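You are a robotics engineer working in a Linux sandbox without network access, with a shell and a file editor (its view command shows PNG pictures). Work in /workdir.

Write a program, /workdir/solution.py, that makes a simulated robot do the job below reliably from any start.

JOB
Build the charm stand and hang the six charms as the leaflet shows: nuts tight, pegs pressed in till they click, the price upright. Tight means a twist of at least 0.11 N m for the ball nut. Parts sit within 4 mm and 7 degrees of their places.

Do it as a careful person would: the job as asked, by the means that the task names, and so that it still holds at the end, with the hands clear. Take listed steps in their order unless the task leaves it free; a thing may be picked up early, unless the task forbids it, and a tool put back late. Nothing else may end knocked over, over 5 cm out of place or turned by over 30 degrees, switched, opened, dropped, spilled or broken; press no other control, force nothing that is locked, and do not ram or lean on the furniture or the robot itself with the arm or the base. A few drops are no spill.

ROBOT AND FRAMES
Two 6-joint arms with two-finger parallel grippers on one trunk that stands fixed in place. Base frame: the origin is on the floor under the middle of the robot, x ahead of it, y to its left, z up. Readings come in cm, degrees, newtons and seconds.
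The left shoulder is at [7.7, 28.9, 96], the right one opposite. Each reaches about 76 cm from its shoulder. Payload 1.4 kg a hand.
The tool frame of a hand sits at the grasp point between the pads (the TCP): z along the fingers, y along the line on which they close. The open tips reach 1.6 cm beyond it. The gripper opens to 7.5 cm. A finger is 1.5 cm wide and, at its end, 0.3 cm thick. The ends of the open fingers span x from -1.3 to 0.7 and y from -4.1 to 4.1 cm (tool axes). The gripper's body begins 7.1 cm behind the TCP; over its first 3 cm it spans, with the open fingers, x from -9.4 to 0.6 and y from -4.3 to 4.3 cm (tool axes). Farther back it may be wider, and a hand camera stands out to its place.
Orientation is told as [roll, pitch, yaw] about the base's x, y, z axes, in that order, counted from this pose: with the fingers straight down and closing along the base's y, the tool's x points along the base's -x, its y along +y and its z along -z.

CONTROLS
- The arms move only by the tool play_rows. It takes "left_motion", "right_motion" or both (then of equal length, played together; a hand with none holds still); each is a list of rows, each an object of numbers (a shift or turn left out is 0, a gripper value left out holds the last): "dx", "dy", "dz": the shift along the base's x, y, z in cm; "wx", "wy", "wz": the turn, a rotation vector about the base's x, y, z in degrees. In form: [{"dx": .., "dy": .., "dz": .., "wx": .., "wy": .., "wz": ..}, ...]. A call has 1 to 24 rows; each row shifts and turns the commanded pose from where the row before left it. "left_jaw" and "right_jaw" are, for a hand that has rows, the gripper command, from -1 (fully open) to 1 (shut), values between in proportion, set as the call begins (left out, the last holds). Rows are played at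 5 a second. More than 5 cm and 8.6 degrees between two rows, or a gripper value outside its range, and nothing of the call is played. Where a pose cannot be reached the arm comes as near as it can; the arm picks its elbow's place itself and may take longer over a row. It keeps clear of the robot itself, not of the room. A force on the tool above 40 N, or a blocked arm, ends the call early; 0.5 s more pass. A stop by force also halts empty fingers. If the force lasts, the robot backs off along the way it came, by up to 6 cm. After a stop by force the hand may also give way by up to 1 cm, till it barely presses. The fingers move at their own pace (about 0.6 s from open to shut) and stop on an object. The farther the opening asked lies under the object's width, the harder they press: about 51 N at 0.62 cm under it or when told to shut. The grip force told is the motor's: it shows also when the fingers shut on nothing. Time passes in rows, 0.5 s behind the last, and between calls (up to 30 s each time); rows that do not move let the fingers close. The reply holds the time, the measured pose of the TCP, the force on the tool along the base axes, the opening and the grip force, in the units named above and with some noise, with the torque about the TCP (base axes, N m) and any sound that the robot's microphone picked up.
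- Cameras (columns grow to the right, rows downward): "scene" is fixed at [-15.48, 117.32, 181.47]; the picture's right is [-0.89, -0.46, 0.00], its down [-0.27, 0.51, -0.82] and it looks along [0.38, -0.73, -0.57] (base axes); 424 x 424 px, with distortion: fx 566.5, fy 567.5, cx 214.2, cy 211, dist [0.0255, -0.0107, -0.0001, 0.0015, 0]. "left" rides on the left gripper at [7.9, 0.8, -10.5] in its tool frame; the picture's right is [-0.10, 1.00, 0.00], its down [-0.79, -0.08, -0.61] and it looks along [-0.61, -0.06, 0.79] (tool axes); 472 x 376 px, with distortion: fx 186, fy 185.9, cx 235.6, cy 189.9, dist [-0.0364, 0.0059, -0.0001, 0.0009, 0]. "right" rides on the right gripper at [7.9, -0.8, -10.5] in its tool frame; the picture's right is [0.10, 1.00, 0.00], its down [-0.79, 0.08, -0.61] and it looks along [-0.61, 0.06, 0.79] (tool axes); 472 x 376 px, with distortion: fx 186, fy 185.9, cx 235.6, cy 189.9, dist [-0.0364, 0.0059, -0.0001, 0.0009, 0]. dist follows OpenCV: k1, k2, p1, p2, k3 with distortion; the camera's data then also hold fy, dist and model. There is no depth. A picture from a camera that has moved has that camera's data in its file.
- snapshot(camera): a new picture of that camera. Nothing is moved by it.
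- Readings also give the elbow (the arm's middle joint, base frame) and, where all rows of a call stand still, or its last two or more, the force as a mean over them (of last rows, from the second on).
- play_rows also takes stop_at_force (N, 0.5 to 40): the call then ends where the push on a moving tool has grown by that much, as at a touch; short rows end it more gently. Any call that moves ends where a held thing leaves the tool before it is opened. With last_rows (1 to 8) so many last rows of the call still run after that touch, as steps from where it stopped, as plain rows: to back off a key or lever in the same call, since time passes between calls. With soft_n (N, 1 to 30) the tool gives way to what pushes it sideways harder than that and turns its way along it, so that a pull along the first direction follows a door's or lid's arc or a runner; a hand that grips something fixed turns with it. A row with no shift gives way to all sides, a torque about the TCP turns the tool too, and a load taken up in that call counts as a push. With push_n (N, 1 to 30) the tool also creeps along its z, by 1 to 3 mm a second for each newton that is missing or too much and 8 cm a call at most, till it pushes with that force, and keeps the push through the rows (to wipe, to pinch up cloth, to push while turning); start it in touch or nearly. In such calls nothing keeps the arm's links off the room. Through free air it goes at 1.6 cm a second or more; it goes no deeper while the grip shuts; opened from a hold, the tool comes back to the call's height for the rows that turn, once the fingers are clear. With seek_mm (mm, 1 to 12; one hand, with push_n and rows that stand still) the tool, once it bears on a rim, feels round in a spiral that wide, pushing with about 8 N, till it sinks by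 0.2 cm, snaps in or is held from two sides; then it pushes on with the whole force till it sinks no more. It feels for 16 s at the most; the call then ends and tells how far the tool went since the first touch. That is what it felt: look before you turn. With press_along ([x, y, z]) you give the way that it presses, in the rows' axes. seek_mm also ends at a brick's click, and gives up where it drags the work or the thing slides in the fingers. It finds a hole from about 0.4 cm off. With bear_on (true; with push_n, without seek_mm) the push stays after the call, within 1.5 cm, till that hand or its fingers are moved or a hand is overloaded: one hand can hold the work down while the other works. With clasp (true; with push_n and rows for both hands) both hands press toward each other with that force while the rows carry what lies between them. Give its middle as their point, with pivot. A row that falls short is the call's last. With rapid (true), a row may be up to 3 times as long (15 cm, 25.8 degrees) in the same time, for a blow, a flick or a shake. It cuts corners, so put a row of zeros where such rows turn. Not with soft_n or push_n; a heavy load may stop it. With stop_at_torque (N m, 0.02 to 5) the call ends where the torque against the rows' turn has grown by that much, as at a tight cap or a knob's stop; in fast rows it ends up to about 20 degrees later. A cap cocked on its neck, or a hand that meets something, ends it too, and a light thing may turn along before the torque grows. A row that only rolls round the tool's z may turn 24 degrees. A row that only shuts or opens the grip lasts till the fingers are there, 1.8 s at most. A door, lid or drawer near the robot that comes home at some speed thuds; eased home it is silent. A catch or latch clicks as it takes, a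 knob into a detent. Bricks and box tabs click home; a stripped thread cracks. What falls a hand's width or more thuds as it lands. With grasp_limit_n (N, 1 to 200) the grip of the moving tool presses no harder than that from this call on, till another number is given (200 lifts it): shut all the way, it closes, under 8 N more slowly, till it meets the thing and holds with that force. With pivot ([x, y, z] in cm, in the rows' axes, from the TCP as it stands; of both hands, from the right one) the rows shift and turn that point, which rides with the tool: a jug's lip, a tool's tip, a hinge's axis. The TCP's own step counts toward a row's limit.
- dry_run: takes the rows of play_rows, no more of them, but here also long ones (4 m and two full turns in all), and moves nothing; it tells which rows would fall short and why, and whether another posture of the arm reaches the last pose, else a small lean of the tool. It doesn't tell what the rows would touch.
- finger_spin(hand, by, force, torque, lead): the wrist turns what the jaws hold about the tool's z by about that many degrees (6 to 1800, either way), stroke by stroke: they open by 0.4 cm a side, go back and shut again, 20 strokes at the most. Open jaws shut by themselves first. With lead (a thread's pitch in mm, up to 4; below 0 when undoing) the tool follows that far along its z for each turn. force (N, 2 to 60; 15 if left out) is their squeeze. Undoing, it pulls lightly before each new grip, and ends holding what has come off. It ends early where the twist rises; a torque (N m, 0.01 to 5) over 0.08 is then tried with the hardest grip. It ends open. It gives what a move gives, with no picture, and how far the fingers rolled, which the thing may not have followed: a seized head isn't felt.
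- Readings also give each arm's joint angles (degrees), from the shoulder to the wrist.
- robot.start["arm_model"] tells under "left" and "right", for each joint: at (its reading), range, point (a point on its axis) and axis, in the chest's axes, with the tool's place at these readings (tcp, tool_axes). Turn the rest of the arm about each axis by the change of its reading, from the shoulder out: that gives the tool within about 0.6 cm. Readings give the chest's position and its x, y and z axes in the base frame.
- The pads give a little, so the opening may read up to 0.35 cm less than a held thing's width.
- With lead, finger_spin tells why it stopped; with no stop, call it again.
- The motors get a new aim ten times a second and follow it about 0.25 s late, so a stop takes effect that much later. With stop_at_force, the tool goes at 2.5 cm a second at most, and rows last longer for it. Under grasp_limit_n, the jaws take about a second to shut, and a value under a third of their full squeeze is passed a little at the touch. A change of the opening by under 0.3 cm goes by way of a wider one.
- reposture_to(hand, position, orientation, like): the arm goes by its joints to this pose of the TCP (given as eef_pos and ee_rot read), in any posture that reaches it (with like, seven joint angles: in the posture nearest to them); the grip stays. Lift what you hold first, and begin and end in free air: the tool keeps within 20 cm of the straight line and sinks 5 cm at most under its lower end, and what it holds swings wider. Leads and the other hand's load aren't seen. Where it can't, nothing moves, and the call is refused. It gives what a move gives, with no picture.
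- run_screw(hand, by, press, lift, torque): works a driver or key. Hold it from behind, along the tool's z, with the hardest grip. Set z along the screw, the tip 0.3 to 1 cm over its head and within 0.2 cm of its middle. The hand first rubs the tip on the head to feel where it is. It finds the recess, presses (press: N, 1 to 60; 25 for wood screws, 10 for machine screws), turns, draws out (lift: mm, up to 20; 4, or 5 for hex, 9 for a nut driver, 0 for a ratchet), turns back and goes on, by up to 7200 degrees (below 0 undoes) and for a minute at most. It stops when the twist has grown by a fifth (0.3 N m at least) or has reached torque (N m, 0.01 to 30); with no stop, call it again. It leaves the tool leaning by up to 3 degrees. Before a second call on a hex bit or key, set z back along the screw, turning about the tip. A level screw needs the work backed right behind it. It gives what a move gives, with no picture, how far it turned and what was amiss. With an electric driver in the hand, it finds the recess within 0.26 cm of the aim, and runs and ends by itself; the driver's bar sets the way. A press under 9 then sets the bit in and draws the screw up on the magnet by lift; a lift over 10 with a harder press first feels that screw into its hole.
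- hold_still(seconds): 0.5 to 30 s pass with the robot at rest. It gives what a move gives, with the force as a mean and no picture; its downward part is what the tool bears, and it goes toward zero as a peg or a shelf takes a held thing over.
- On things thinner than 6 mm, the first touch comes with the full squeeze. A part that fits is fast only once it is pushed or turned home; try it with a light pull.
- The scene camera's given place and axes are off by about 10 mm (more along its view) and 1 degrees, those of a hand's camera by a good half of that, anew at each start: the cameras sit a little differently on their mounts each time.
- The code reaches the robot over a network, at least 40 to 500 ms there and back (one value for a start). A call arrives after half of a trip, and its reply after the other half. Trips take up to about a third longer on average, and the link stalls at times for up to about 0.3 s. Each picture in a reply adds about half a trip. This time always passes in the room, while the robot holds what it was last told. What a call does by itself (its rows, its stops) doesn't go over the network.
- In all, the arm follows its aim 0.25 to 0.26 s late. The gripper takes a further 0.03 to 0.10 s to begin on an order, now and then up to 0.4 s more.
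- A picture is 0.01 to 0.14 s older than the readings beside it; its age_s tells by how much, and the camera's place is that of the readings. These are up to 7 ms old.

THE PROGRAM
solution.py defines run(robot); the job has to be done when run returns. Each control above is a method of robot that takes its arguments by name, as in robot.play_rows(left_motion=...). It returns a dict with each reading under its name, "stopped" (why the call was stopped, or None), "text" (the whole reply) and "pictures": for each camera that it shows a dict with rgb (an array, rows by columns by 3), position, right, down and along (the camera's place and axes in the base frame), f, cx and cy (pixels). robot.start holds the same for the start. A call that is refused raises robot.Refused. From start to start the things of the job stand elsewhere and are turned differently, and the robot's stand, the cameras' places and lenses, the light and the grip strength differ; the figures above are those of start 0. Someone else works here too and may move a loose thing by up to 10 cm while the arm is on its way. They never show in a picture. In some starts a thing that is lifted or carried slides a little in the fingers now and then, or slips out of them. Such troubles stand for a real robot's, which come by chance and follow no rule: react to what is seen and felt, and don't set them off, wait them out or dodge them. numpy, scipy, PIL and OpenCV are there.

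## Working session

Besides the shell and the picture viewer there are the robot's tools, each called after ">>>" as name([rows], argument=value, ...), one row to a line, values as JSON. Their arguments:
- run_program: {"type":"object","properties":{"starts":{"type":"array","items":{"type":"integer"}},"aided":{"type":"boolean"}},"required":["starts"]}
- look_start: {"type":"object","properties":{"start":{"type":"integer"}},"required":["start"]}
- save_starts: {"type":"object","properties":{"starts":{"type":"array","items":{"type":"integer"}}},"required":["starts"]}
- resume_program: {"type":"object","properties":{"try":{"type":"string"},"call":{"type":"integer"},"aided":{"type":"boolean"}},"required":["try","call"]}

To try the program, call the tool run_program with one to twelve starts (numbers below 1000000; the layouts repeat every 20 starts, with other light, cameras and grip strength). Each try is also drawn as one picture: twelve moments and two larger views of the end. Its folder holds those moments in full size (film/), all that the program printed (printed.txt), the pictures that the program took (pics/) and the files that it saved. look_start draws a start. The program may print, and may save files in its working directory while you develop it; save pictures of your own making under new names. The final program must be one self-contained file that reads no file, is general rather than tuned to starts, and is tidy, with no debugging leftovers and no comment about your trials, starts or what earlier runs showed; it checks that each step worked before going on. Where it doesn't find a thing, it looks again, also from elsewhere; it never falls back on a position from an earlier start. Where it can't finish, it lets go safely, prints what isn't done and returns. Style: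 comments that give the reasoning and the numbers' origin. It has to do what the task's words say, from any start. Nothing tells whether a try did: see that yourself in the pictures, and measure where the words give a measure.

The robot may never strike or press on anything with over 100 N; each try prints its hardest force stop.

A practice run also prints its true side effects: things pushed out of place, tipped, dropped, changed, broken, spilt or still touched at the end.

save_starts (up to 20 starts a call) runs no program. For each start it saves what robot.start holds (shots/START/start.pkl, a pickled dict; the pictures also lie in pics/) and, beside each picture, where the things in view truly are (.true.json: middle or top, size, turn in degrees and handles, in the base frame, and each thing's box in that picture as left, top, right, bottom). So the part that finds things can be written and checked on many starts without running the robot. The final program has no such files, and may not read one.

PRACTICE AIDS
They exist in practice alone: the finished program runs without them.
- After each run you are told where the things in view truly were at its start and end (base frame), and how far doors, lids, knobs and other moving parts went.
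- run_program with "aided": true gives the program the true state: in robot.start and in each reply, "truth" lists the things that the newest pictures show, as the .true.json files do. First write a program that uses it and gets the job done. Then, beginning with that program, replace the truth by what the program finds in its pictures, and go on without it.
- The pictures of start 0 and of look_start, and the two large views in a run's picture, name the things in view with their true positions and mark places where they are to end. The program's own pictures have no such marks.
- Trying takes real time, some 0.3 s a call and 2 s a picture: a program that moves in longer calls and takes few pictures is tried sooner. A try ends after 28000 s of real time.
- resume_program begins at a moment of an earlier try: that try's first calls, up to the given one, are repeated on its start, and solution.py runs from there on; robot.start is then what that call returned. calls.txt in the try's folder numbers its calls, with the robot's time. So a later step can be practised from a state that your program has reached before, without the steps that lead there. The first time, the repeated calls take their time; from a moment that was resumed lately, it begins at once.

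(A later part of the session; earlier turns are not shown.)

```bash
cd /workdir && cat src/00* src/10_geometry.py src/20_shapes.py src/30_parts.py 2>/dev/null
```

```text
import itertools
import math
from collections import namedtuple

import cv2
import numpy as np
from scipy.optimize import linear_sum_assignment
from scipy.sparse.csgraph import dijkstra
from scipy.spatial import ConvexHull
from scipy.spatial.transform import Rotation

cv2.setNumThreads(1)

# ---------------------------------------------------------------- geometry
# Lengths are cm and angles degrees. A pose is a 4 x 4 matrix.

X, Y, Z = np.eye(3)
DOWN = np.diag([-1.0, 1.0, -1.0])  # the tool's axes at roll = pitch = yaw = 0
HANDS = ("left", "right")
SIDE = {"left": 1, "right": -1}
OTHER = {"left": "right", "right": "left"}
TABLE = 74.0  # height of the table top, triangulated with the hand cameras


def norm(v):
    return float(np.linalg.norm(v))


def unit(v):
    v = np.asarray(v, float)
    return v / np.maximum(np.linalg.norm(v, axis=-1, keepdims=True), 1e-12)


def rot(v):
    """The turn that a rotation vector stands for."""
    return cv2.Rodrigues(np.radians(np.asarray(v, float)))[0]


def rotvec(R):
    return Rotation.from_matrix(R[:3, :3]).as_rotvec(degrees=True)


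def pose(p=(0, 0, 0), R=None):
    T = np.eye(4)
    T[:3, 3] = p
    if R is not None:
        T[:3, :3] = R
    return T


def inv(T):
    return pose(-T[:3, :3].T @ T[:3, 3], T[:3, :3].T)


def apply(T, P):
    return np.asarray(P, float) @ T[:3, :3].T + T[:3, 3]


def shifted(T, d):
    return pose(T[:3, 3] + d, T[:3, :3])


def turned(T, w, about):
    """T turned by the rotation vector w round a point."""
    R = rot(w)
    return pose(R @ (T[:3, 3] - about) + about, R @ T[:3, :3])


def between(A, B, s):
    """The pose at the share s of the straight way from A to B."""
    w = rotvec(B[:3, :3] @ A[:3, :3].T)
    return pose(A[:3, 3] + s * (B[:3, 3] - A[:3, 3]), rot(s * w) @ A[:3, :3])


def gap(A, B):
    """Distance and angle between two poses."""
    return norm(A[:3, 3] - B[:3, 3]), norm(rotvec(A[:3, :3] @ B[:3, :3].T))


def heading(T):
    return math.degrees(math.atan2(T[1, 0] - T[0, 1], T[0, 0] + T[1, 1]))


def wrap(angle, period=360.0):
    return (angle + period / 2) % period - period / 2


def flat(x, y, yaw, z=TABLE):
    return pose([x, y, z], rot([0, 0, yaw]))


def tool(p, yaw=0.0, lean=0.0, roll=0.0):
    """A tool pose whose fingers lean from straight down towards the heading yaw."""
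    return pose(p, rot([0, 0, yaw]) @ rot([0, -lean, 0]) @ DOWN @ rot([0, 0, roll]))


# ---------------------------------------------------------------- kinematics
# Link lengths and ranges are those of robot.start["arm_model"]. Its third joint
# is a dummy and is left out, so a posture has six angles.

UPPER, FORE, BEND = 26.4, 25.224, 13.76  # the elbow is straight at a reading of BEND
WRIST, HAND, CRANK = 7.4, 16.63, 4.4     # the TCP lies CRANK beside the roll axis
# The ranges that are used: the shoulder leans back only so far that the elbow stays over
# the robot's own stand, and the elbow stays short of straight.
JOINT_MIN = np.array([-85.0, -35, BEND + 8, -86, 6, -116])
JOINT_MAX = np.array([100.0, 116, 165, 86, 174, 116])


def arm_base(hand):
    return np.array([6.0, 30.0 * SIDE[hand], 96.0])


def posture(hand, T):
    """Joint angles for a tool pose, or for each of an array of them. Beyond reach the elbow is straight."""
    s = SIDE[hand]
    x, y, z, p = (np.moveaxis(T[..., :3, i], -1, 0) for i in range(4))
    w = ((p - HAND * z - CRANK * x).T - arm_base(hand)).T
    az = np.arctan2(w[1], w[0])
    ca, sa = np.cos(az), np.sin(az)
    lean = np.arctan2(z[0] * ca + z[1] * sa, -z[2])
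    side = np.arcsin(np.clip(z[1] * ca - z[0] * sa, -1, 1))
    r = np.hypot(w[0], w[1]) - 2.0 - WRIST * np.sin(lean)
    h = w[2] + WRIST * np.cos(lean)
    elbow = np.arccos(np.clip((r * r + h * h - UPPER ** 2 - FORE ** 2) / (2 * UPPER * FORE), -1, 1))
    shoulder = np.arctan2(r, h) - np.arctan2(FORE * np.sin(elbow), UPPER + FORE * np.cos(elbow))
    axis5 = np.array([np.cos(lean) * ca, np.cos(lean) * sa, np.sin(lean)])
    roll = np.arctan2((y * axis5).sum(0), -(x * axis5).sum(0))
    q = np.degrees(np.stack([-s * az, shoulder, elbow, -lean - shoulder - elbow, s * side, -s * roll], -1))
    return q + [0, 0, BEND, 180 - BEND, 90, 0]


def leeway(q):
    """How far a posture, or each of many, is from the nearest end of a joint's range."""
    return np.minimum(q - JOINT_MIN, JOINT_MAX - q).min(-1)


def chain(hand, q):
    """The tool's pose at a posture, and a point and the direction of each joint's axis."""
    s = SIDE[hand]
    lean = 180 - q[1] - q[2] - q[3]
    a, b = math.radians(q[1]), math.radians(q[1] + q[2] - BEND)
    swing = rot([0, 0, -s * q[0]])
    out, across = swing[:, 0], swing[:, 1]
    leaned = swing @ rot([0, -lean, 0])
    R = leaned @ rot([s * (q[4] - 90), 0, 0]) @ DOWN @ rot([0, 0, -s * q[5]])
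    shoulder = arm_base(hand) + 2.0 * out
    elbow = shoulder + UPPER * (math.sin(a) * out + math.cos(a) * Z)
    wrist = elbow + FORE * (math.sin(b) * out + math.cos(b) * Z)
    cross = wrist - WRIST * leaned[:, 2]
    T = pose(cross + HAND * R[:, 2] + CRANK * R[:, 0], R)
    points = np.array([arm_base(hand), shoulder, elbow, wrist, cross, cross])
    return T, points, np.array([-s * Z, across, across, across, s * leaned[:, 0], -s * R[:, 2]])


def jacobian(hand, q):
    """Shift (cm) and turn (degrees) of the tool, in base axes, per degree of each joint."""
    T, points, axes = chain(hand, q)
    return np.vstack([np.radians(np.cross(axes, T[:3, 3] - points)).T, axes.T])
# ---------------------------------------------------------------- shapes

OUTLINE, CREASE, HOLE = 0, 1, 2  # kinds of edge


class Shape:
    """A part as its edges, for the pictures, and as convex solids, for hiding and collisions."""

    def __init__(self):
        self.sharp = np.zeros((0, 16))  # point, tangent, two face normals, length, material, hole?, crease?
        self.lathes = []
        self.solids = []
        self.skin = np.zeros((0, 3))    # points all over the surface
        self.corners = np.zeros((0, 3))

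    def line(self, P, D, n1, n2, length, material, hole=False, crease=True):
        columns = [np.broadcast_to(v, P.shape) for v in (P, D, n1, n2)]
        extra = np.broadcast_to([length, material, hole, crease], (len(P), 4))
        self.sharp = np.vstack([self.sharp, np.hstack(columns + [extra])])

    def straight(self, a, b, n1, n2, material, hole=False, crease=True):
        n = int(np.clip(norm(b - a) / 0.12, 2, 70))
        s = (np.arange(n)[:, None] + 1.0) / (n + 1)
        self.line(a + s * (b - a), unit(b - a), n1, n2, norm(b - a) / n, material, hole, crease)

    def solid(self, corners, opaque=True, spacing=0.7):
        corners = np.asarray(corners, float)
        hull = ConvexHull(corners)
        middle = (corners.min(0) + corners.max(0)) / 2
        radius = np.linalg.norm(corners - middle, axis=1).max()
        self.solids.append((np.unique(hull.equations.round(4), axis=0), middle, radius, opaque))
        self.corners = np.vstack([self.corners, corners[hull.vertices]])
        points = [corners]
        for a, b, c in corners[hull.simplices]:
            n = math.ceil(max(norm(a - b), norm(b - c), norm(c - a)) / spacing)
            i, j = np.nonzero(np.add.outer(np.arange(n + 1), np.arange(n + 1)) <= n)
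            points.append(a + np.outer(i / n, b - a) + np.outer(j / n, c - a))
        points = np.vstack(points)
        first = np.unique(np.round(points / spacing), axis=0, return_index=True)[1]
        self.skin = np.vstack([self.skin, points[np.union1d(first, hull.vertices)]])
        return self

    def prism(self, outline, x0, x1, material, opaque=True):
        """An outline of (y, z) points, anticlockwise, drawn out along x."""
        pts = np.array([[0.0, y, z] for y, z in outline])
        normals = unit(np.cross(np.roll(pts, -1, 0) - pts, X))
        for a, b, n, before in zip(pts, np.roll(pts, -1, 0), normals, np.roll(normals, 1, 0)):
            self.straight(a + x0 * X, b + x0 * X, n, -X, material)
            self.straight(a + x1 * X, b + x1 * X, n, X, material)
            if np.cross(before, n)[0] > 0:
                self.straight(a + x0 * X, a + x1 * X, before, n, material, crease=before @ n < 0.5)
        return self.solid(np.vstack([pts + x0 * X, pts + x1 * X]), opaque)

    def box(self, lo, hi, material):
        corners = [(lo[1], lo[2]), (hi[1], lo[2]), (hi[1], hi[2]), (lo[1], hi[2])]
        return self.prism(corners, lo[0], hi[0], material)

    def slot(self, middle, dx, dy, material):
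        """A rectangular opening in a top face."""
        m, a, b = np.asarray(middle, float), X * dx / 2, Y * dy / 2
        for out, along in ((a, b), (-a, b), (b, a), (-b, a)):
            self.straight(m + out - along, m + out + along, Z, unit(out), material, hole=True)
        return self

    def bore(self, middle, normal, radius, material):
        """A round opening in a face."""
        out, along = circle(normal, 20)
        self.line(np.asarray(middle) + radius * out, along, normal, out, math.pi * radius / 10, material, hole=True)
        return self

    def lathe(self, origin, axis, profile, material, ends=(True, True)):
        """A convex turned piece; the profile is (height, radius) points along the axis.

        An end that is False joins another piece and has no rim of its own."""
        origin, profile = np.asarray(origin, float), np.asarray(profile, float)
        out, along = circle(axis, 28)
        steps = np.diff(profile, axis=0)
        slopes = np.vstack([[-1, 0], unit(steps[:, ::-1] * [-1, 1]), [1, 0]])
        rims = [ends[0]] + [True] * (len(profile) - 2) + [ends[1]]
        for (h, r), a, b, rim in zip(profile, slopes, slopes[1:], rims):
            if rim:
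                self.line(origin + h * axis + r * out, along, a[0] * axis + a[1] * out, b[0] * axis + b[1] * out,
                          math.pi * r / 14, material, crease=False)
        rows = []
        for start, step, slope in zip(profile, steps, slopes[1:]):
            n = max(1, round(norm(step) / 0.12))
            rows += [[*(start + step * (i + 0.5) / n), *slope, norm(step) / n] for i in range(n)]
        self.lathes.append((origin, axis, np.array(rows), material))
        return self.solid(np.vstack([origin + h * axis + r * circle(axis, 8)[0] for h, r in profile]))

    def edges(self, eye):
        """Rows of point, tangent, outward direction, length, material and kind, as seen from eye."""
        S = self.sharp
        view = unit(eye - S[:, :3])
        a, b = (S[:, 6:9] * view).sum(1), (S[:, 9:12] * view).sum(1)
        hole = S[:, 14] > 0
        outline = ~hole & (a * b < 0)
        crease = ~hole & (np.minimum(a, b) > 0.15) & (S[:, 15] > 0)
        keep = outline | crease | (hole & (a > 0.15))
        out = np.where(outline[:, None], S[:, 6:9] * np.abs(b)[:, None] + S[:, 9:12] * np.abs(a)[:, None],
                       S[:, 9:12] - S[:, 6:9] * crease[:, None])
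        kind = np.where(hole, HOLE, np.where(outline, OUTLINE, CREASE))
        found = [np.column_stack([S[:, :6], unit(out), S[:, 12:14], kind])[keep]]
        for origin, axis, rows, material in self.lathes:
            height = (eye - origin) @ axis
            u = eye - origin - height * axis
            h, r, nh, nr, length = rows.T
            cos = (nr * r - nh * (height - h)) / np.maximum(nr * norm(u), 1e-9)
            seen = np.abs(cos) < 0.98
            u = unit(u)
            v = np.cross(axis, u)
            h, r, nh, nr, length, cos = (c[seen, None] for c in (h, r, nh, nr, length, cos))
            for sign in (1, -1):
                radial = cos * u + sign * np.sqrt(1 - cos ** 2) * v
                found.append(np.hstack([origin + h * axis + r * radial, nr * axis - nh * radial,
                                        nh * axis + nr * radial, length, 0 * h + material, 0 * h + OUTLINE]))
        return np.vstack(found)


def circle(axis, n):
    """n directions round an axis, and the tangents there."""
    u = unit(np.cross(axis, Y if abs(axis[1]) < 0.9 else X))
    v = np.cross(axis, u)
    t = np.arange(n)[:, None] * 2 * math.pi / n
    return np.cos(t) * u + np.sin(t) * v, np.cos(t) * v - np.sin(t) * u


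def cuboid(lo, hi):
    return np.array(list(itertools.product(*zip(lo, hi))), float)


def blocked(eye, P, planes, grow):
    """Which of the sight lines from eye to the points P pass through a convex solid."""
    way = P - eye
    slope = way @ planes[:, :3].T
    depth = planes[:, :3] @ eye + planes[:, 3] - grow
    t = -depth / np.where(np.abs(slope) < 1e-9, 1e-9, slope)
    enter = np.where(slope <= -1e-9, t, 0.0).max(1)
    leave = np.where(slope > -1e-9, t, np.inf).min(1)
    return np.maximum(enter, 0) < np.minimum(leave, 1 - 0.1 / np.linalg.norm(way, axis=1))


# ---------------------------------------------------------------- the kit
# The sizes come from fitting these shapes to close pictures of the parts. A part's x
# points to the back of the stand, its y to the left as seen from the front, its z up.

# A material's colour is (log R/G, log G/B) relative to the table's, how far that may stray
# along and across its hue, and the range of its lightness (log G) relative to the table's.
COLOURS = {
    "walnut": (0.26, 0.20, 0.13, 0.055, -1.9, -0.40),
    "oak": (0.18, 0.27, 0.11, 0.040, -1.6, 0.25),
    "birch": (0.125, 0.225, 0.10, 0.040, -1.3, 0.25),
    "teal": (-0.52, 0.07, 0.25, 0.090, -1.2, 0.30),
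    "star": (0.21, 0.95, 0.48, 0.110, -1.3, 0.30),
    "flower": (0.44, -0.08, 0.20, 0.085, -1.5, 0.10),
    "cloud": (-0.28, -0.35, 0.27, 0.110, -1.7, 0.10),
    "butterfly": (0.31, -0.36, 0.24, 0.110, -2.0, -0.20),
    "tree": (-0.28, 0.56, 0.30, 0.120, -1.5, 0.10),
    "house": (0.78, 0.21, 0.32, 0.090, -2.0, -0.30),
    "black": (0.03, 0.04, 0.20, 0.130, -4.0, -0.90),
    "white": (0.03, 0.05, 0.14, 0.070, -3.0, 0.60),
    "steel": (0.01, 0.01, 0.16, 0.090, -3.0, 0.60),
}
M = {name: i for i, name in enumerate(COLOURS)}
PALETTE = np.array(list(COLOURS.values()), np.float32)
CHARMS = ("star", "flower", "cloud", "butterfly", "tree", "house")  # the leaflet's order, from the left

PLINTH_TOP, POST_X, POST_Y, SLOT_X, SLOT_DEPTH = 1.8, 2.2, 14.2, -3.43, 1.1
TENON, POST, STUD = 1.6, 12.5, 3.3            # lengths of a post's three pieces
RAIL_HEIGHT, PEG_PITCH, PEG_Z, DOWEL_Y = 2.4, 4.6, 1.3, 4.6
PIN, PEG_END = 1.15, -4.85                    # a peg's ends, from its shoulder
DOWEL, HEADER_HEIGHT, RING = 1.5, 4.5, 1.4    # RING is the outer radius of a charm's ring
RING_HEIGHT = {"star": 5.6, "flower": 5.6, "cloud": 4.8, "butterfly": 5.5, "tree": 5.5, "house": 5.5}
CHARM_SLOTS = [(x, y) for x in (-9.0, 0.0, 9.0) for y in (2.8, -2.8)]
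WEIGHT = {"post": 0.45, "rail": 0.9, "header": 0.35, "price": 0.1}  # newtons, from the arm's sag


def kind_of(name):
    return "charm" if name in CHARMS else name.split()[0]


def peg_y(i):
    return (2.5 - i) * PEG_PITCH


def lobes(circles, middle):
    """The outline of overlapping (y, z, radius) circles, all round a point within them."""
    t = np.radians(np.arange(0, 360, 10))
    rays = np.column_stack([np.cos(t), np.sin(t)])
    c = np.array(circles)
    along = rays @ (c[:, :2] - middle).T
    square = along ** 2 - ((c[:, :2] - middle) ** 2).sum(1) + c[:, 2] ** 2
    return middle + rays * np.where(square > 0, along + np.sqrt(np.abs(square)), 0).max(1)[:, None]


def mirrored(half):
    """A whole outline from its side with y > 0, given from the bottom to the apex."""
    return half + [(-y, z) for y, z in half[-2::-1]]


def charm_outlines():
    fifths = np.radians(np.arange(90, 450, 36))
    star = [(r * math.cos(t), -3.48 + r * math.sin(t)) for t, r in zip(fifths, itertools.cycle((1.68, 0.75)))]
    petals = [(1.05 * math.cos(t), -3.45 + 1.05 * math.sin(t), 0.6) for t in fifths[::2]]
    wings = [(s * y, z, r) for s in (1, -1) for y, z, r in ((0.78, -2.7, 0.82), (0.65, -4.15, 0.65))]
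    puffs = [(0.9, -3.4, 0.7), (-0.9, -3.4, 0.7), (0, -2.7, 0.9), (0, -3.4, 0.7)]
    return {"star": star,
            "flower": lobes(petals + [(0, -3.45, 0.9)], np.array([0, -3.45])),
            "cloud": lobes(puffs, np.array([0, -3.2])),
            "butterfly": lobes(wings + [(0, -3.3, 0.8)], np.array([0, -3.3])),
            "tree": mirrored([(1.6, -4.8), (0.75, -3.6), (1.2, -3.6), (0, -1.8)]),
            "house": mirrored([(1.25, -4.8), (1.25, -3.4), (1.6, -3.4), (0, -1.8)])}


def kit_shapes():
    walnut, oak, birch = M["walnut"], M["oak"], M["birch"]
    origin = np.zeros(3)
    plinth = Shape().box((-5, -16.2, 0), (5, 16.2, PLINTH_TOP), walnut).slot((SLOT_X, 0, PLINTH_TOP), 0.6, 6.13, walnut)
    rail = Shape().box((-0.9, -16, 0), (0.9, 16, RAIL_HEIGHT), oak)
    header = Shape().box((-0.5, -6.2, 0), (0.5, 6.2, HEADER_HEIGHT), M["teal"])
    for s in (1, -1):
        plinth.slot((POST_X, s * POST_Y, PLINTH_TOP), 1.23, 1.23, walnut)
        rail.bore((0, s * POST_Y, RAIL_HEIGHT), Z, 0.32, oak).bore((0, s * DOWEL_Y, RAIL_HEIGHT), Z, 0.31, oak)
        header.lathe((0, s * DOWEL_Y, 0), Z, [(-DOWEL, 0.28), (0, 0.28)], walnut, (True, False))
    for i in range(6):
        rail.bore((-0.9, peg_y(i), PEG_Z), -X, 0.3, oak)
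    post = Shape().box((-0.9, -0.9, 0), (0.9, 0.9, POST), M["white"]).box((-0.57, -0.57, -TENON), (0.57, 0.57, 0), oak)
    post.lathe(origin, Z, [(POST, 0.28), (POST + STUD, 0.28)], M["steel"], (False, True))
    peg = Shape().lathe(origin, X, [(0, 0.26), (PIN - 0.1, 0.26), (PIN, 0.2)], walnut, (False, True))
    peg.lathe(origin, X, [(-3.0, 0.4), (0, 0.4)], walnut, (False, True))
    peg.lathe(origin, X, [(PEG_END, 0.47), (-4.5, 0.7), (-4.1, 0.7), (-3.0, 0.4)], walnut, (True, False))
    ball = [(1.1 + 1.3 * math.sin(a), 1.3 * math.cos(a)) for a in np.radians(np.linspace(-57.8, 67.4, 8))]
    charm_rack = Shape().box((-11, -5.5, 0), (11, 5.5, 2.0), birch)
    for x, y in CHARM_SLOTS:
        charm_rack.slot((x, y, 2.0), 1.0, 3.5, birch)
    shapes = {"plinth": plinth, "rail": rail, "header": header, "post": post, "peg": peg, "charm rack": charm_rack,
              "nut": Shape().lathe(origin, Z, ball, walnut),
              "price": Shape().box((-0.25, -3, 0), (0.25, 3, 4.8), M["black"]),
              "kit rack": Shape().box((-2, -6.4, 0), (18.5, 6.4, 2.4), birch),
              "peg rack": Shape().box((-1.23, -12.5, 0), (1.23, 12.5, 1.35), birch)}
    hoop = circle(X, 10)[0] * RING
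    for name, outline in charm_outlines().items():
        shapes[name] = Shape().prism(outline, -0.4, 0.4, M[name], opaque=False)
        shapes[name].solid(cuboid((-0.4, -0.6, -4.0), (0.4, 0.6, -2.9)))
        shapes[name].solid(np.vstack([hoop - 0.12 * X, hoop + 0.12 * X]), opaque=False)
    return shapes


# What each rack holds, and where. The charms' slots are told apart by colour.
RACKS = {"kit rack": {"price": (0, 0, 1.3), "header": (8, 0, 2.4), "post 0": (16.5, 3.5, 2.4), "post 1": (16.5, -3.5, 2.4)},
         "peg rack": {f"peg {i}": (2.19, (2.5 - i) * 4.2, 1.86) for i in range(6)}}

# A finger's two edges that stand out against the room in its own camera's picture, from
# the tip back, with y counted outward from the pad.
FINGER_OUTER = [(0.67, 0.12, 1.67), (0.67, 0.43, 0.01), (0.73, 0.67, -1.49), (0.74, 1.63, -3.79)]
FINGER_INNER = [(-0.33, 0.02, 1.78), (-1.79, 0.0, 0.13), (-4.1, 0.16, -2.49)]


def finger_shape(s):
    """The finger on the side s of the tool's y: a triangular plate that thins towards its tip."""
    def layers(*rows):
        return [(x, s * y, z) for z, back, inner, outer in rows for x in (back, 0.7) for y in (inner, outer)]

    shape = Shape().solid(layers((1.7, -0.4, 0, 0.2), (-1.5, -3.25, 0.05, 0.75)), spacing=0.45)
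    shape.solid(layers((-1.5, -3.25, 0.05, 0.75), (-3, -4.9, 0.15, 1.4)))
    shape.solid(layers((-3, -4.9, 0.15, 1.4), (-4.5, -9.4, 0.2, 2.3), (-6, -9.4, 0.2, 2.6)), spacing=1.0)
    for edge, out in ((FINGER_OUTER, s * Y), (FINGER_INNER, -s * Y)):
        points = np.array(edge) * [1, s, 1]
            shape.straight(a, b, out + 3 * X - 3 * Z, out - 3 * X + 3 * Z, M["black"])
    return shape


def palm_shape():
    """The gripper's slides and motor, and the hand camera on its stalk."""
    ring = circle(Z, 10)[0] * 3.0 - CRANK * X
    shape = Shape().solid(cuboid((-9.4, -4.6, -8.3), (0.6, 4.6, -5.8)), spacing=1.1)
    shape.solid(np.vstack([ring - 8.3 * Z, ring - 20 * Z]), spacing=1.4)
    shape.solid(cuboid((6.8, -2.0, -12.6), (9.6, 2.0, -9.7)), opaque=False, spacing=1.1)
    return shape.solid(cuboid((-1.5, -1, -11.6), (6.8, 1, -10.6)), opaque=False, spacing=1.1)
```

```bash
cd /workdir && cat src/40_vision.py
```

```text
# ---------------------------------------------------------------- pictures


def sample(image, uv):
    count = uv.size // 2
    grid = np.zeros((count // 512 + 1, 512, 2), np.float32)  # remap takes no long rows
    grid.reshape(-1, 2)[:count] = uv.reshape(-1, 2)
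    values = cv2.remap(image, grid, None, cv2.INTER_LINEAR, borderMode=cv2.BORDER_REPLICATE)
    return values.reshape(-1, *image.shape[2:])[:count].reshape(uv.shape[:-1] + image.shape[2:])


def likeness(tint, colour):
    """From 0 to 1: how well tints (two log ratios and lightness) fit rows of the palette."""
    u, v, along, across, darkest, lightest = np.moveaxis(colour, -1, 0)
    size = np.hypot(u, v)
    a = ((tint[..., 0] * u + tint[..., 1] * v) / size - size) / along
    b = (tint[..., 0] * v - tint[..., 1] * u) / (size * across)
    c = np.maximum(np.maximum(darkest - tint[..., 2], tint[..., 2] - lightest), 0) / 0.12
    a *= a
    return np.exp(-0.5 * (a * a + b * b + c * c))


class Picture:
    """A hand camera's picture with its lens."""

    def __init__(self, data, hand):
        self.hand = hand
        self.rgb = np.asarray(data["rgb"], np.float32) / 255
        self.size = np.array(self.rgb.shape[1::-1])
        self.f = np.array([data["f"], data.get("fy", data["f"])])
        self.centre = np.array([data["cx"], data["cy"]])
        self.dist = np.array(data.get("dist", np.zeros(5)), float)
        log = np.log(cv2.GaussianBlur(self.rgb, (0, 0), 0.8) + 0.02)
        self.tint = np.dstack([log[..., 0] - log[..., 1], log[..., 1] - log[..., 2], log[..., 1]])
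        self.maps = {}

    def project(self, Q):
        depth = np.maximum(Q[..., 2], 0.1)
        x, y = Q[..., 0] / depth, Q[..., 1] / depth
        r = np.minimum(x * x + y * y, 4)
        k1, k2, p1, p2 = self.dist[:4]
        k = 1 + r * (k1 + k2 * r)
        uv = np.stack([x * k + 2 * p1 * x * y + p2 * (r + 2 * x * x), y * k + p1 * (r + 2 * y * y) + 2 * p2 * x * y], -1)
        return uv * self.f + self.centre

    def within(self, Q, uv, margin=4):
        return (Q[..., 2] > 2) & (uv > margin).all(-1) & (uv < self.size - 1 - margin).all(-1)

    def map(self, material):
        if material not in self.maps:
            self.maps[material] = likeness(self.tint, PALETTE[material]).astype(np.float32)
        return self.maps[material]

    def lookup(self, Q, material):
        """The likeness to a material at points in the camera's frame; 0 outside the picture."""
        uv = self.project(Q)
        return sample(self.map(material), uv) * self.within(Q, uv, 0)

    def rate(self, probes, poses):
        """For each pose in the camera's frame: the material inside an outline, less that outside it."""
        points = np.einsum("kij,nj->kni", poses[:, :3, :3], probes[:, :6].reshape(-1, 3)) + poses[:, None, :3, 3]
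        points = points.reshape(len(poses), -1, 2, 3).astype(np.float32)
        total = np.zeros(len(poses))
        for material in np.unique(probes[:, 6]).astype(int):
            found = self.lookup(points[:, probes[:, 6] == material], material)
            total += (found[..., 0] * (1 - found[..., 1])).sum(1)
        return total / len(probes)

    def steps(self, marks, uv, normal, reach):
        """Looks across each edge, reach pixels either way, for the step of colour that it should make.

        Returns each pixel's exact offset and score, and whether the edge can be seen where it should be."""
        t = np.arange(-reach - 2, reach + 3.0)
        path = uv[:, None] + t[:, None] * normal[:, None]
        side = 0.8 * normal[:, None, ::-1] * [1, -1]
        rgb = (sample(self.rgb, path) + sample(self.rgb, path + side) + sample(self.rgb, path - side)) / 3
        tint = sample(self.tint, path)
        material, kind = marks[:, 10].astype(int), marks[:, 11, None]
        like = likeness(tint, PALETTE[material][:, None])
        inside, outside = like[:, :-4], like[:, 4:]
        step = rgb[:, 2:] - rgb[:, :-2]
        size = np.linalg.norm(step, axis=2)
        before, at, after = size[:, :-2], size[:, 1:-1], size[:, 2:]
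        peak = (at > before) & (at >= after)
        offset = t[2:-2] + np.where(peak, (before - after) / np.minimum(2 * (before - 2 * at + after), -1e-6), 0)
        pale = (material >= M["white"])[:, None]  # as pale as the room, so anything may lie beyond
        fitting = np.select([kind == HOLE, kind == CREASE, pale],
                            [(0.2 + 0.8 * outside) * (step[:, 1:-1].sum(2) > 0), 0.5 * inside * outside, 0.1 + 0.9 * inside],
                            (0.05 + 0.95 * inside) * (1 - 0.9 * outside))
        middle = [reach, reach + 4]
        dark = likeness(tint[:, middle], PALETTE[M["black"]]).min(1) > 0.5
        blends = (like[:, middle].min(1) > 0.4) & (kind[:, 0] == OUTLINE) & (~pale[:, 0] | (at[:, reach] < 0.03))
        return offset, peak * fitting * at ** 2 / (at ** 2 + 0.05 ** 2), ~dark & ~blends

    def match(self, marks, uv, normal, spread):
        """Each edge's likeliest offset within about spread pixels, its weight, and whether it can be seen."""
        offset, score, visible = self.steps(marks, uv, normal, int(2.5 * spread.max()) + 1)
        score = score * np.exp(-0.5 * (offset / spread[:, None]) ** 2)
        best = np.arange(len(score)), score.argmax(1)
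        return offset[best], score[best] ** 2 / (score.sum(1) + 0.05), visible


# ---------------------------------------------------------------- the estimate
# The readings are off by degrees, but mostly through a constant offset in each joint. One
# Kalman filter holds those offsets, the cameras' seats and the pose of each thing, and is
# corrected by the things' edges in every picture. So a held part and its hole are always
# placed by the same measure.

SLACK = np.array([0.1, 0.1, 0.1, 0.2, 0.2, 0.2])  # what constant offsets leave unexplained at the tool
ON_TABLE = np.array([1.0, 1.0, 0, 0, 0, 2.5])            # the ways in which a thing slides, per cm
IN_FINGERS = np.array([0.15, 0.02, 0.15, 0.4, 2.0, 0.4])  # and how a part settles in a grip, in the tool's axes
JOINT_OFFSETS = np.array([1.0, 2.0, 2.0, 3.5, 2.5, 4.0])


def twist(d):
    return pose(d[:3], rot(d[3:]))


def twists(d):
    poses = np.tile(np.eye(4), (len(d), 1, 1))
    poses[:, :3, :3] = Rotation.from_rotvec(d[:, 3:], degrees=True).as_matrix()
    poses[:, :3, 3] = d[:, :3]
    return poses


def carry(T):
    """Turns a small shift and turn of a frame into those of the frame in which T is its pose."""
    R, (x, y, z) = T[:3, :3], np.radians(T[:3, 3])
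    A = np.zeros((6, 6))
    A[:3, :3] = A[3:, 3:] = R
    A[:3, 3:] = np.array([[0, -z, y], [z, 0, -x], [-y, x, 0]]) @ R
    return A


class Frame:
    """A thing, hand or camera, with its pose in its parent's frame."""

    def __init__(self, name, shape=None, parent=None, local=None):
        self.name, self.shape, self.parent = name, shape, parent
        self.local = np.eye(4) if local is None else local
        self.rows = None       # its six places in the filter
        self.seen = 0          # edge points that the last picture could show
        self.agreement = 0.0   # the share of them that were where they should be

    @property
    def pose(self):
        return self.local if self.parent is None else self.parent.pose @ self.local

    def under(self, other):
        return self is other or (self.parent is not None and self.parent.under(other))

    def response(self, n):
        """How it moves, in its own axes, with each of the filter's n numbers."""
        J = np.zeros((6, n)) if self.parent is None else carry(inv(self.local)) @ self.parent.response(n)
        if self.rows is not None:
            J[:, self.rows] += np.eye(6)
        return J

    def nudge(self, d):
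        self.local = self.local @ twist(d)


class Joints(Frame):
    """The end of an arm: its joint readings plus their offsets."""

    def __init__(self, hand):
        super().__init__(hand + " joints")
        self.hand, self.q, self.offset = hand, np.zeros(6), np.zeros(6)

    def read(self, q):
        self.q = q
        self.local = chain(self.hand, q + self.offset)[0]

    def response(self, n):
        J = np.zeros((6, n))
        J[:, self.rows] = np.kron(np.eye(2), self.local[:3, :3].T) @ jacobian(self.hand, self.q + self.offset)
        return J

    def nudge(self, d):
        self.offset = self.offset + d
        self.read(self.q)


class Scene:
    """All that is known about where things are."""

    def __init__(self, mounts):
        self.shapes = kit_shapes()
        self.frames, self.things, self.lost = [], {}, {}
        self.cov = np.zeros((0, 0))
        self.white = {}
        self.random = np.random.default_rng(0)
        self.joints, self.tools, self.eyes, self.fingers = {}, {}, {}, {}
        palm = palm_shape()
        for hand in HANDS:
            self.joints[hand] = self.track(Joints(hand), JOINT_OFFSETS)
            self.tools[hand] = self.track(Frame(hand, palm, self.joints[hand]), SLACK)
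            self.eyes[hand] = self.track(Frame(hand + " camera", None, self.tools[hand], mounts[hand]),
                                         [0.5, 0.5, 0.8, 0.6, 0.6, 0.6])
            self.fingers[hand] = [Frame(hand + " finger", finger_shape(s), self.tools[hand]) for s in (1, -1)]

    def __getitem__(self, name):
        return self.things[name]

    def track(self, frame, spread):
        frame.rows = slice(len(self.cov), len(self.cov) + 6)
        self.cov = np.pad(self.cov, (0, 6))
        self.frames.append(frame)
        self.doubt(frame, spread)
        return frame

    def doubt(self, frame, spread):
        self.cov[frame.rows, frame.rows] += np.diag(np.square(spread))

    def put(self, name, parent, local, spread):
        """Enters a thing, or gives it a new parent and pose."""
        if name not in self.things:
            shape = self.shapes.get(name) or self.shapes[name.split()[0]]
            self.things[name] = self.lost.pop(name, None) or self.track(Frame(name, shape), np.zeros(6))
        thing = self.things[name]
        thing.parent, thing.local = parent, local.copy()
        self.cov[thing.rows] = self.cov[:, thing.rows] = 0
        self.doubt(thing, spread)
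        return thing

    def forget(self, name):
        for thing in self.family(self[name]):
            self.lost[thing.name] = self.things.pop(thing.name)

    def state(self):
        return self.cov.copy(), [dict(vars(frame)) for frame in self.frames]

    def restore(self, state):
        self.cov = state[0].copy()
        for frame, fields in zip(self.frames, state[1]):
            vars(frame).update(fields)

    def fade(self, frame, home, keep):
        """Keeps only that share of how a frame differs from its home pose."""
        frame.local = between(home, frame.local, keep)
        self.cov[frame.rows] *= keep
        self.cov[:, frame.rows] *= keep

    def read(self, hand, q, width):
        """Takes new readings. The unexplained part of the error fades as the arm moves on."""
        joints, tool_frame = self.joints[hand], self.tools[hand]
        moved = norm(q - joints.q)
        keep = math.exp(-moved / 60 - 0.05 * min(moved, 1))
        joints.read(q)
        self.fade(tool_frame, np.eye(4), keep)
        self.doubt(tool_frame, SLACK * math.sqrt(1 - keep ** 2))
        self.doubt(joints, np.full(6, 0.004 * math.sqrt(moved)))
        for s, finger in zip((1, -1), self.fingers[hand]):
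            finger.local = pose(s * width / 2 * Y)

    def relative(self, frame, other):
        """How frame moves against other, in other's axes, with each of the filter's numbers."""
        n = len(self.cov)
        return carry(inv(other.pose) @ frame.pose) @ frame.response(n) - other.response(n)

    def uncertainty(self, frame, other, point=(0, 0, 0)):
        """Standard deviations, along frame's axes, of its point against other."""
        J = carry(pose(-np.asarray(point, float))) @ self.relative(other, frame)
        return np.sqrt(np.diag(J @ self.cov @ J.T))

    def bodies(self):
        return [*self.things.values(), *self.tools.values(), *self.fingers["left"], *self.fingers["right"]]

    def balance(self, pic):
        """Takes out the camera's colour cast, which the table in its first picture gives."""
        if pic.hand not in self.white:
            grid = np.stack(np.meshgrid(np.arange(30.0, 70), np.arange(-35.0, 35), [TABLE]), -1).reshape(-1, 3)
            Q = apply(inv(self.eyes[pic.hand].pose), grid)
            uv = pic.project(Q)
            tints = sample(pic.tint, uv[pic.within(Q, uv)][None])[0]
            self.white[pic.hand] = np.median(tints[tints[:, 2] > np.percentile(tints[:, 2], 55)], axis=0)
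        pic.tint -= self.white[pic.hand]

    def marks(self, pic, things):
        """Points about 3 pixels apart on the visible edges: rows as from Shape.edges, and whose they are."""
        camera = self.eyes[pic.hand].pose
        to_camera = inv(camera)
        rows, points = [np.zeros((0, 13))], [np.zeros((0, 3))]
        for i, thing in enumerate(things):
            T = to_camera @ thing.pose
            E = thing.shape.edges(inv(T)[:3, 3])
            Q = apply(T, E[:, :3])
            uv = pic.project(Q)
            length = np.linalg.norm(pic.project(Q + 0.01 * E[:, 3:6] @ T[:3, :3].T) - uv, axis=1) * 100 * E[:, 9]
            keep = pic.within(Q, uv) & (np.diff(np.floor(np.cumsum(np.minimum(length, 3)) / 3), prepend=0) > 0)
            rows.append(np.column_stack([E[keep], np.full(keep.sum(), i)]))
            points.append(Q[keep])
        rows, points = np.vstack(rows), np.vstack(points)
        rays, free = unit(points), np.ones(len(rows), bool)
        for body in self.bodies():
            T = to_camera @ body.pose
            back = inv(T)
            own = np.array([thing is body for thing in things])[rows[:, 12].astype(int)]
            gripper = body.name not in self.things
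            for planes, middle, radius, opaque in body.shape.solids:
                middle = apply(T, middle)
                near = free & (np.linalg.norm(np.cross(rays, middle), axis=1) < radius + 0.3) & ~(own & gripper)
                if opaque and near.any():
                    # The gripper is taken a little larger, so that its edges aren't mistaken for a part's.
                    free[near] = ~blocked(back[:3, 3], apply(back, points[near]), planes, 0.15 if gripper else -0.02)
        return rows[free]

    def linearise(self, pic, things, marks):
        """Where the marks fall in the picture, their normals, their depth and their response.

        That is given both to a move in the camera's axes and to each of the filter's numbers."""
        eye = self.eyes[pic.hand]
        to_camera = inv(eye.pose)
        owner = marks[:, 12].astype(int)
        T = np.array([to_camera @ thing.pose for thing in things])[owner]
        Q, tangent, out = np.einsum("nij,nkj->kni", T[:, :3, :3], marks[:, :9].reshape(-1, 3, 3))
        Q = Q + T[:, :3, 3]
        uv = pic.project(Q)
        lens = np.stack([(pic.project(Q + 0.01 * axis) - uv) * 100 for axis in np.eye(3)], -1)
        normal = unit(np.einsum("nij,nj->ni", lens, tangent)[:, ::-1] * [1, -1])
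        G = np.einsum("ni,nij->nj", normal, lens)
        sign = np.where((G * out).sum(1) < 0, -1, 1)[:, None]
        G = sign * np.hstack([G, np.radians(np.cross(Q, G))])
        J = np.zeros((len(marks), len(self.cov)))
        for i in np.unique(owner):
            J[owner == i] = G[owner == i] @ self.relative(things[i], eye)
        return uv, normal * sign, Q[:, 2], G, J

    def correct(self, J, offset, weight, moved):
        """One step of the iterated filter; moved is how far the earlier steps went."""
        used = np.nonzero(J.any(0))[0]
        J, cov = J[:, used], self.cov[:, used]
        information = J.T @ (J * weight[:, None])
        gain = np.linalg.solve(np.eye(len(used)) + cov[used] @ information, cov.T).T
        total = gain @ (J.T @ (weight * offset) + information @ moved[used])
        for frame in self.frames:
            frame.nudge((total - moved)[frame.rows])
        gained = gain @ information @ cov.T
        return total, (gained + gained.T) / 2

    def anneal(self, score, G, cov):
        """The offsets, by a move with that covariance, which put most marks on steps; and their log odds."""
        count, reach = len(G), score.shape[1] // 2
        A = G @ np.linalg.cholesky(cov + 1e-9 * np.eye(6))
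        moves = self.random.normal(size=(700, 6)) * np.linspace(0, 1.6, 700)[:, None]
        for blur in (4.0, 2.6, 1.7, 1.1, 1.0):
            table = np.minimum(cv2.filter2D(score, -1, np.exp(-0.5 * (np.arange(-9.0, 10) / blur) ** 2)[None]), 1)
            columns = np.clip(np.rint(moves @ A.T).astype(int) + reach, 0, 2 * reach)
            odds = table[np.arange(count), columns].sum(1) * 0.6 / (1 + count / 120) - 0.5 * (moves ** 2).sum(1)
            best = moves[np.argsort(-odds)[:15]]
            # Steps that move the marks by about the blur, and so go far along what few marks fix.
            stride = np.linalg.cholesky(np.linalg.inv(np.eye(6) + A.T @ A * 6 / (count * blur ** 2)))
            moves = np.vstack([best, np.repeat(best, 20, 0) + self.random.normal(size=(300, 6)) @ stride.T])
        return A @ best[0], odds.max()

    def surprise(self, thing):
        """The covariance of what may happen to a thing unannounced: a push, or a slide in the fingers."""
        if thing.parent in self.tools.values():
            A = carry(inv(thing.local)) * IN_FINGERS * 5
        else:
            A = np.diag(ON_TABLE * 0.7 * (thing.parent is None))
        return A @ A.T

    def catch(self, pic, things, marks):
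        """Brings the estimate near enough for a narrow search, the best seen things first.

        Each move is tried on a whole thing's edges, so that no edge is taken for its neighbour."""
        eye, owner = self.eyes[pic.hand], marks[:, 12].astype(int)
        families = [np.array([other.under(thing) for other in things])[owner] for thing in things]
        moved, told = np.zeros(len(self.cov)), np.zeros_like(self.cov)
        for thing, family in sorted(zip(things, families), key=lambda pair: -pair[1].sum()):
            own = marks[family][::max(1, math.ceil(family.sum() / 160))]
            if len(own) < 8 or thing.rows is None:
                continue
            uv, normal, _, G, J = self.linearise(pic, things, own)
            R, extra = self.relative(thing, eye), self.surprise(thing)
            covs = [R @ self.cov @ R.T, R @ self.cov @ R.T + R[:, thing.rows] @ extra @ R[:, thing.rows].T]
            reach = 2.2 * math.sqrt(((G @ covs[1]) * G).sum(1).max())
            if reach < 3:
                continue
            score = pic.steps(own, uv, normal, int(min(reach + 4, 45)))[1]
            offset, odds = self.anneal(score, G, covs[0])
            if extra.any():
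                other, other_odds = self.anneal(score, G, covs[1])
                if other_odds > odds + 4:
                    log("   surprise", thing.name, odds, other_odds, np.abs(other).max())  #D
                    self.cov[thing.rows, thing.rows] += extra
                    offset = other
            hits = pic.match(own, uv + offset[:, None] * normal, normal, np.full(len(own), 1.5))[1]
            step, gained = self.correct(J, offset, hits * (hits.mean() > 0.15) * 8 / (8 + len(own)), 0 * moved)
            moved, told = moved + step, told + gained
            self.cov -= gained
        self.cov += told
        return moved

    def fit(self, pic, things):
        """Draws the estimate onto the picture, first by a wide search and then by a narrow one."""
        for thing in things:
            thing.seen, thing.agreement = 0, 0.0
        moved = self.catch(pic, things, self.marks(pic, things)) if things else None
        marks = self.marks(pic, things) if things else []
        if len(marks) < 8:
            return
        owner = marks[:, 12].astype(int)
        # The errors along one thing's edges go together, so many points count for less each.
        crowd = 1 + np.bincount(owner)[owner] / 30
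        for spread in (2.2, 1.6, 1.2, 1.0):
            uv, normal, depth, _, J = self.linearise(pic, things, marks)
            offset, weight, visible = pic.match(marks, uv, normal, np.full(len(marks), spread))
            variance = (0.3 ** 2 + (0.02 * pic.f[0] / depth) ** 2 + 0.1 * (spread - 1) ** 2) * crowd
            moved, gained = self.correct(J, offset, weight / variance, moved)
        self.cov -= gained
        telling = visible & (marks[:, 11] == OUTLINE)
        for i, thing in enumerate(things):
            own = telling & (owner == i)
            thing.seen = int(own.sum())
            thing.agreement = float((weight[own] > 0.2).mean()) if thing.seen else 0.0

    def probes(self, pic, things, frame, margin, most=70, eye=None):
        """Pairs of points just inside and outside the coloured outlines, in frame's axes.

        With eye, a point in those axes, they are all taken, not only those that pic should show."""
        if eye is None:
            marks = self.marks(pic, things)
        rows = []
        for i, thing in enumerate(things):
            T = inv(frame.pose) @ thing.pose
            E = marks[marks[:, 12] == i] if eye is None else thing.shape.edges(apply(inv(T), eye))
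            E = E[(E[:, 11] == OUTLINE) & (E[:, 10] < M["white"])]
            P, out = apply(T, E[:, :3]), E[:, 6:9] @ T[:3, :3].T
            rows.append(np.column_stack([P - min(margin, 0.45) * out, P + margin * out, E[:, 10], E[:, 9]]))
        rows = np.vstack(rows)
        if len(rows) > most:
            share = np.cumsum(np.ones(len(rows)) if eye is None else rows[:, 7])
            rows = rows[np.searchsorted(share, (np.arange(most) + 0.5) * share[-1] / most)]
        return rows

    def climb(self, pic, probes, start, spread, rounds=4, tries=200):
        """A random search for the best pose near start, in ever smaller steps."""
        for i in range(rounds):
            steps = self.random.normal(size=(tries, 6)) * spread * 0.55 ** i
            steps[0] = 0
            poses = start @ twists(steps)
            rating = pic.rate(probes, poses)
            start = poses[rating.argmax()]
        return start, rating.max()

    def aim(self, pic, things):
        """Turns a camera whose direction is still vague until the known things fall into place."""
        eye = self.eyes[pic.hand]
        probes = self.probes(pic, things, eye, 0.8, 120)
        if len(probes) > 20:
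            turn = self.climb(pic, probes, np.eye(4), [0, 0, 0, 4, 4, 3], 4, 700)[0]
            marks = self.marks(pic, things)
            uv, normal, _, _, J = self.linearise(pic, things, marks)
            points = np.array([apply(turn @ inv(eye.pose) @ things[int(m[12])].pose, m[:3]) for m in marks])
            offset = ((pic.project(points) - uv) * normal).sum(1)
            self.cov -= self.correct(J, offset, np.full(len(marks), 0.3 / len(marks)), np.zeros(len(self.cov)))[1]

    def seat(self, pic):
        """Finds how the camera sits on its hand from where the open fingers show."""
        eye, fingers = self.eyes[pic.hand], self.fingers[pic.hand]
        probes = self.probes(pic, fingers, eye, 0.25, 80)
        eye.local = eye.local @ inv(self.climb(pic, probes, np.eye(4), [0.6, 0.6, 0.9, 0, 0, 0], 5, 400)[0])
        self.fit(pic, fingers)
        return min(finger.agreement for finger in fingers) > 0.6

    def root(self, thing):
        return thing if thing.parent is None else self.root(thing.parent)

    def family(self, thing):
        return [other for other in self.things.values() if other.under(thing)]

    def search(self, pic, things, places, headings):
        """The best pose on the table for things[0] and what it carries, and its rating."""
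        camera = self.eyes[pic.hand].pose
        to_camera = inv(camera)
        found = []
        for angle in headings:
            eye = rot([0, 0, -angle]) @ (camera[:3, 3] - places.mean(0))
            probes = self.probes(pic, things, things[0], 1.0, 40, eye)
            poses = np.tile(flat(0, 0, angle), (len(places), 1, 1))
            poses[:, :3, 3] = places
            rating = pic.rate(probes, to_camera @ poses)
            found += [(rating[i], poses[i]) for i in np.argsort(-rating)[:2]]
        best = None, 0.0
        for _, T in sorted(found, key=lambda f: -f[0])[:6]:
            probes = self.probes(pic, things, things[0], 0.5, 90, apply(inv(T), camera[:3, 3]))
            T, rating = self.climb(pic, probes, to_camera @ T, [0.7, 0.7, 0, 0, 0, 3 * (len(headings) > 1)], 3, 80)
            best = max(best, (camera @ T, rating), key=lambda f: f[1])
        return best
```

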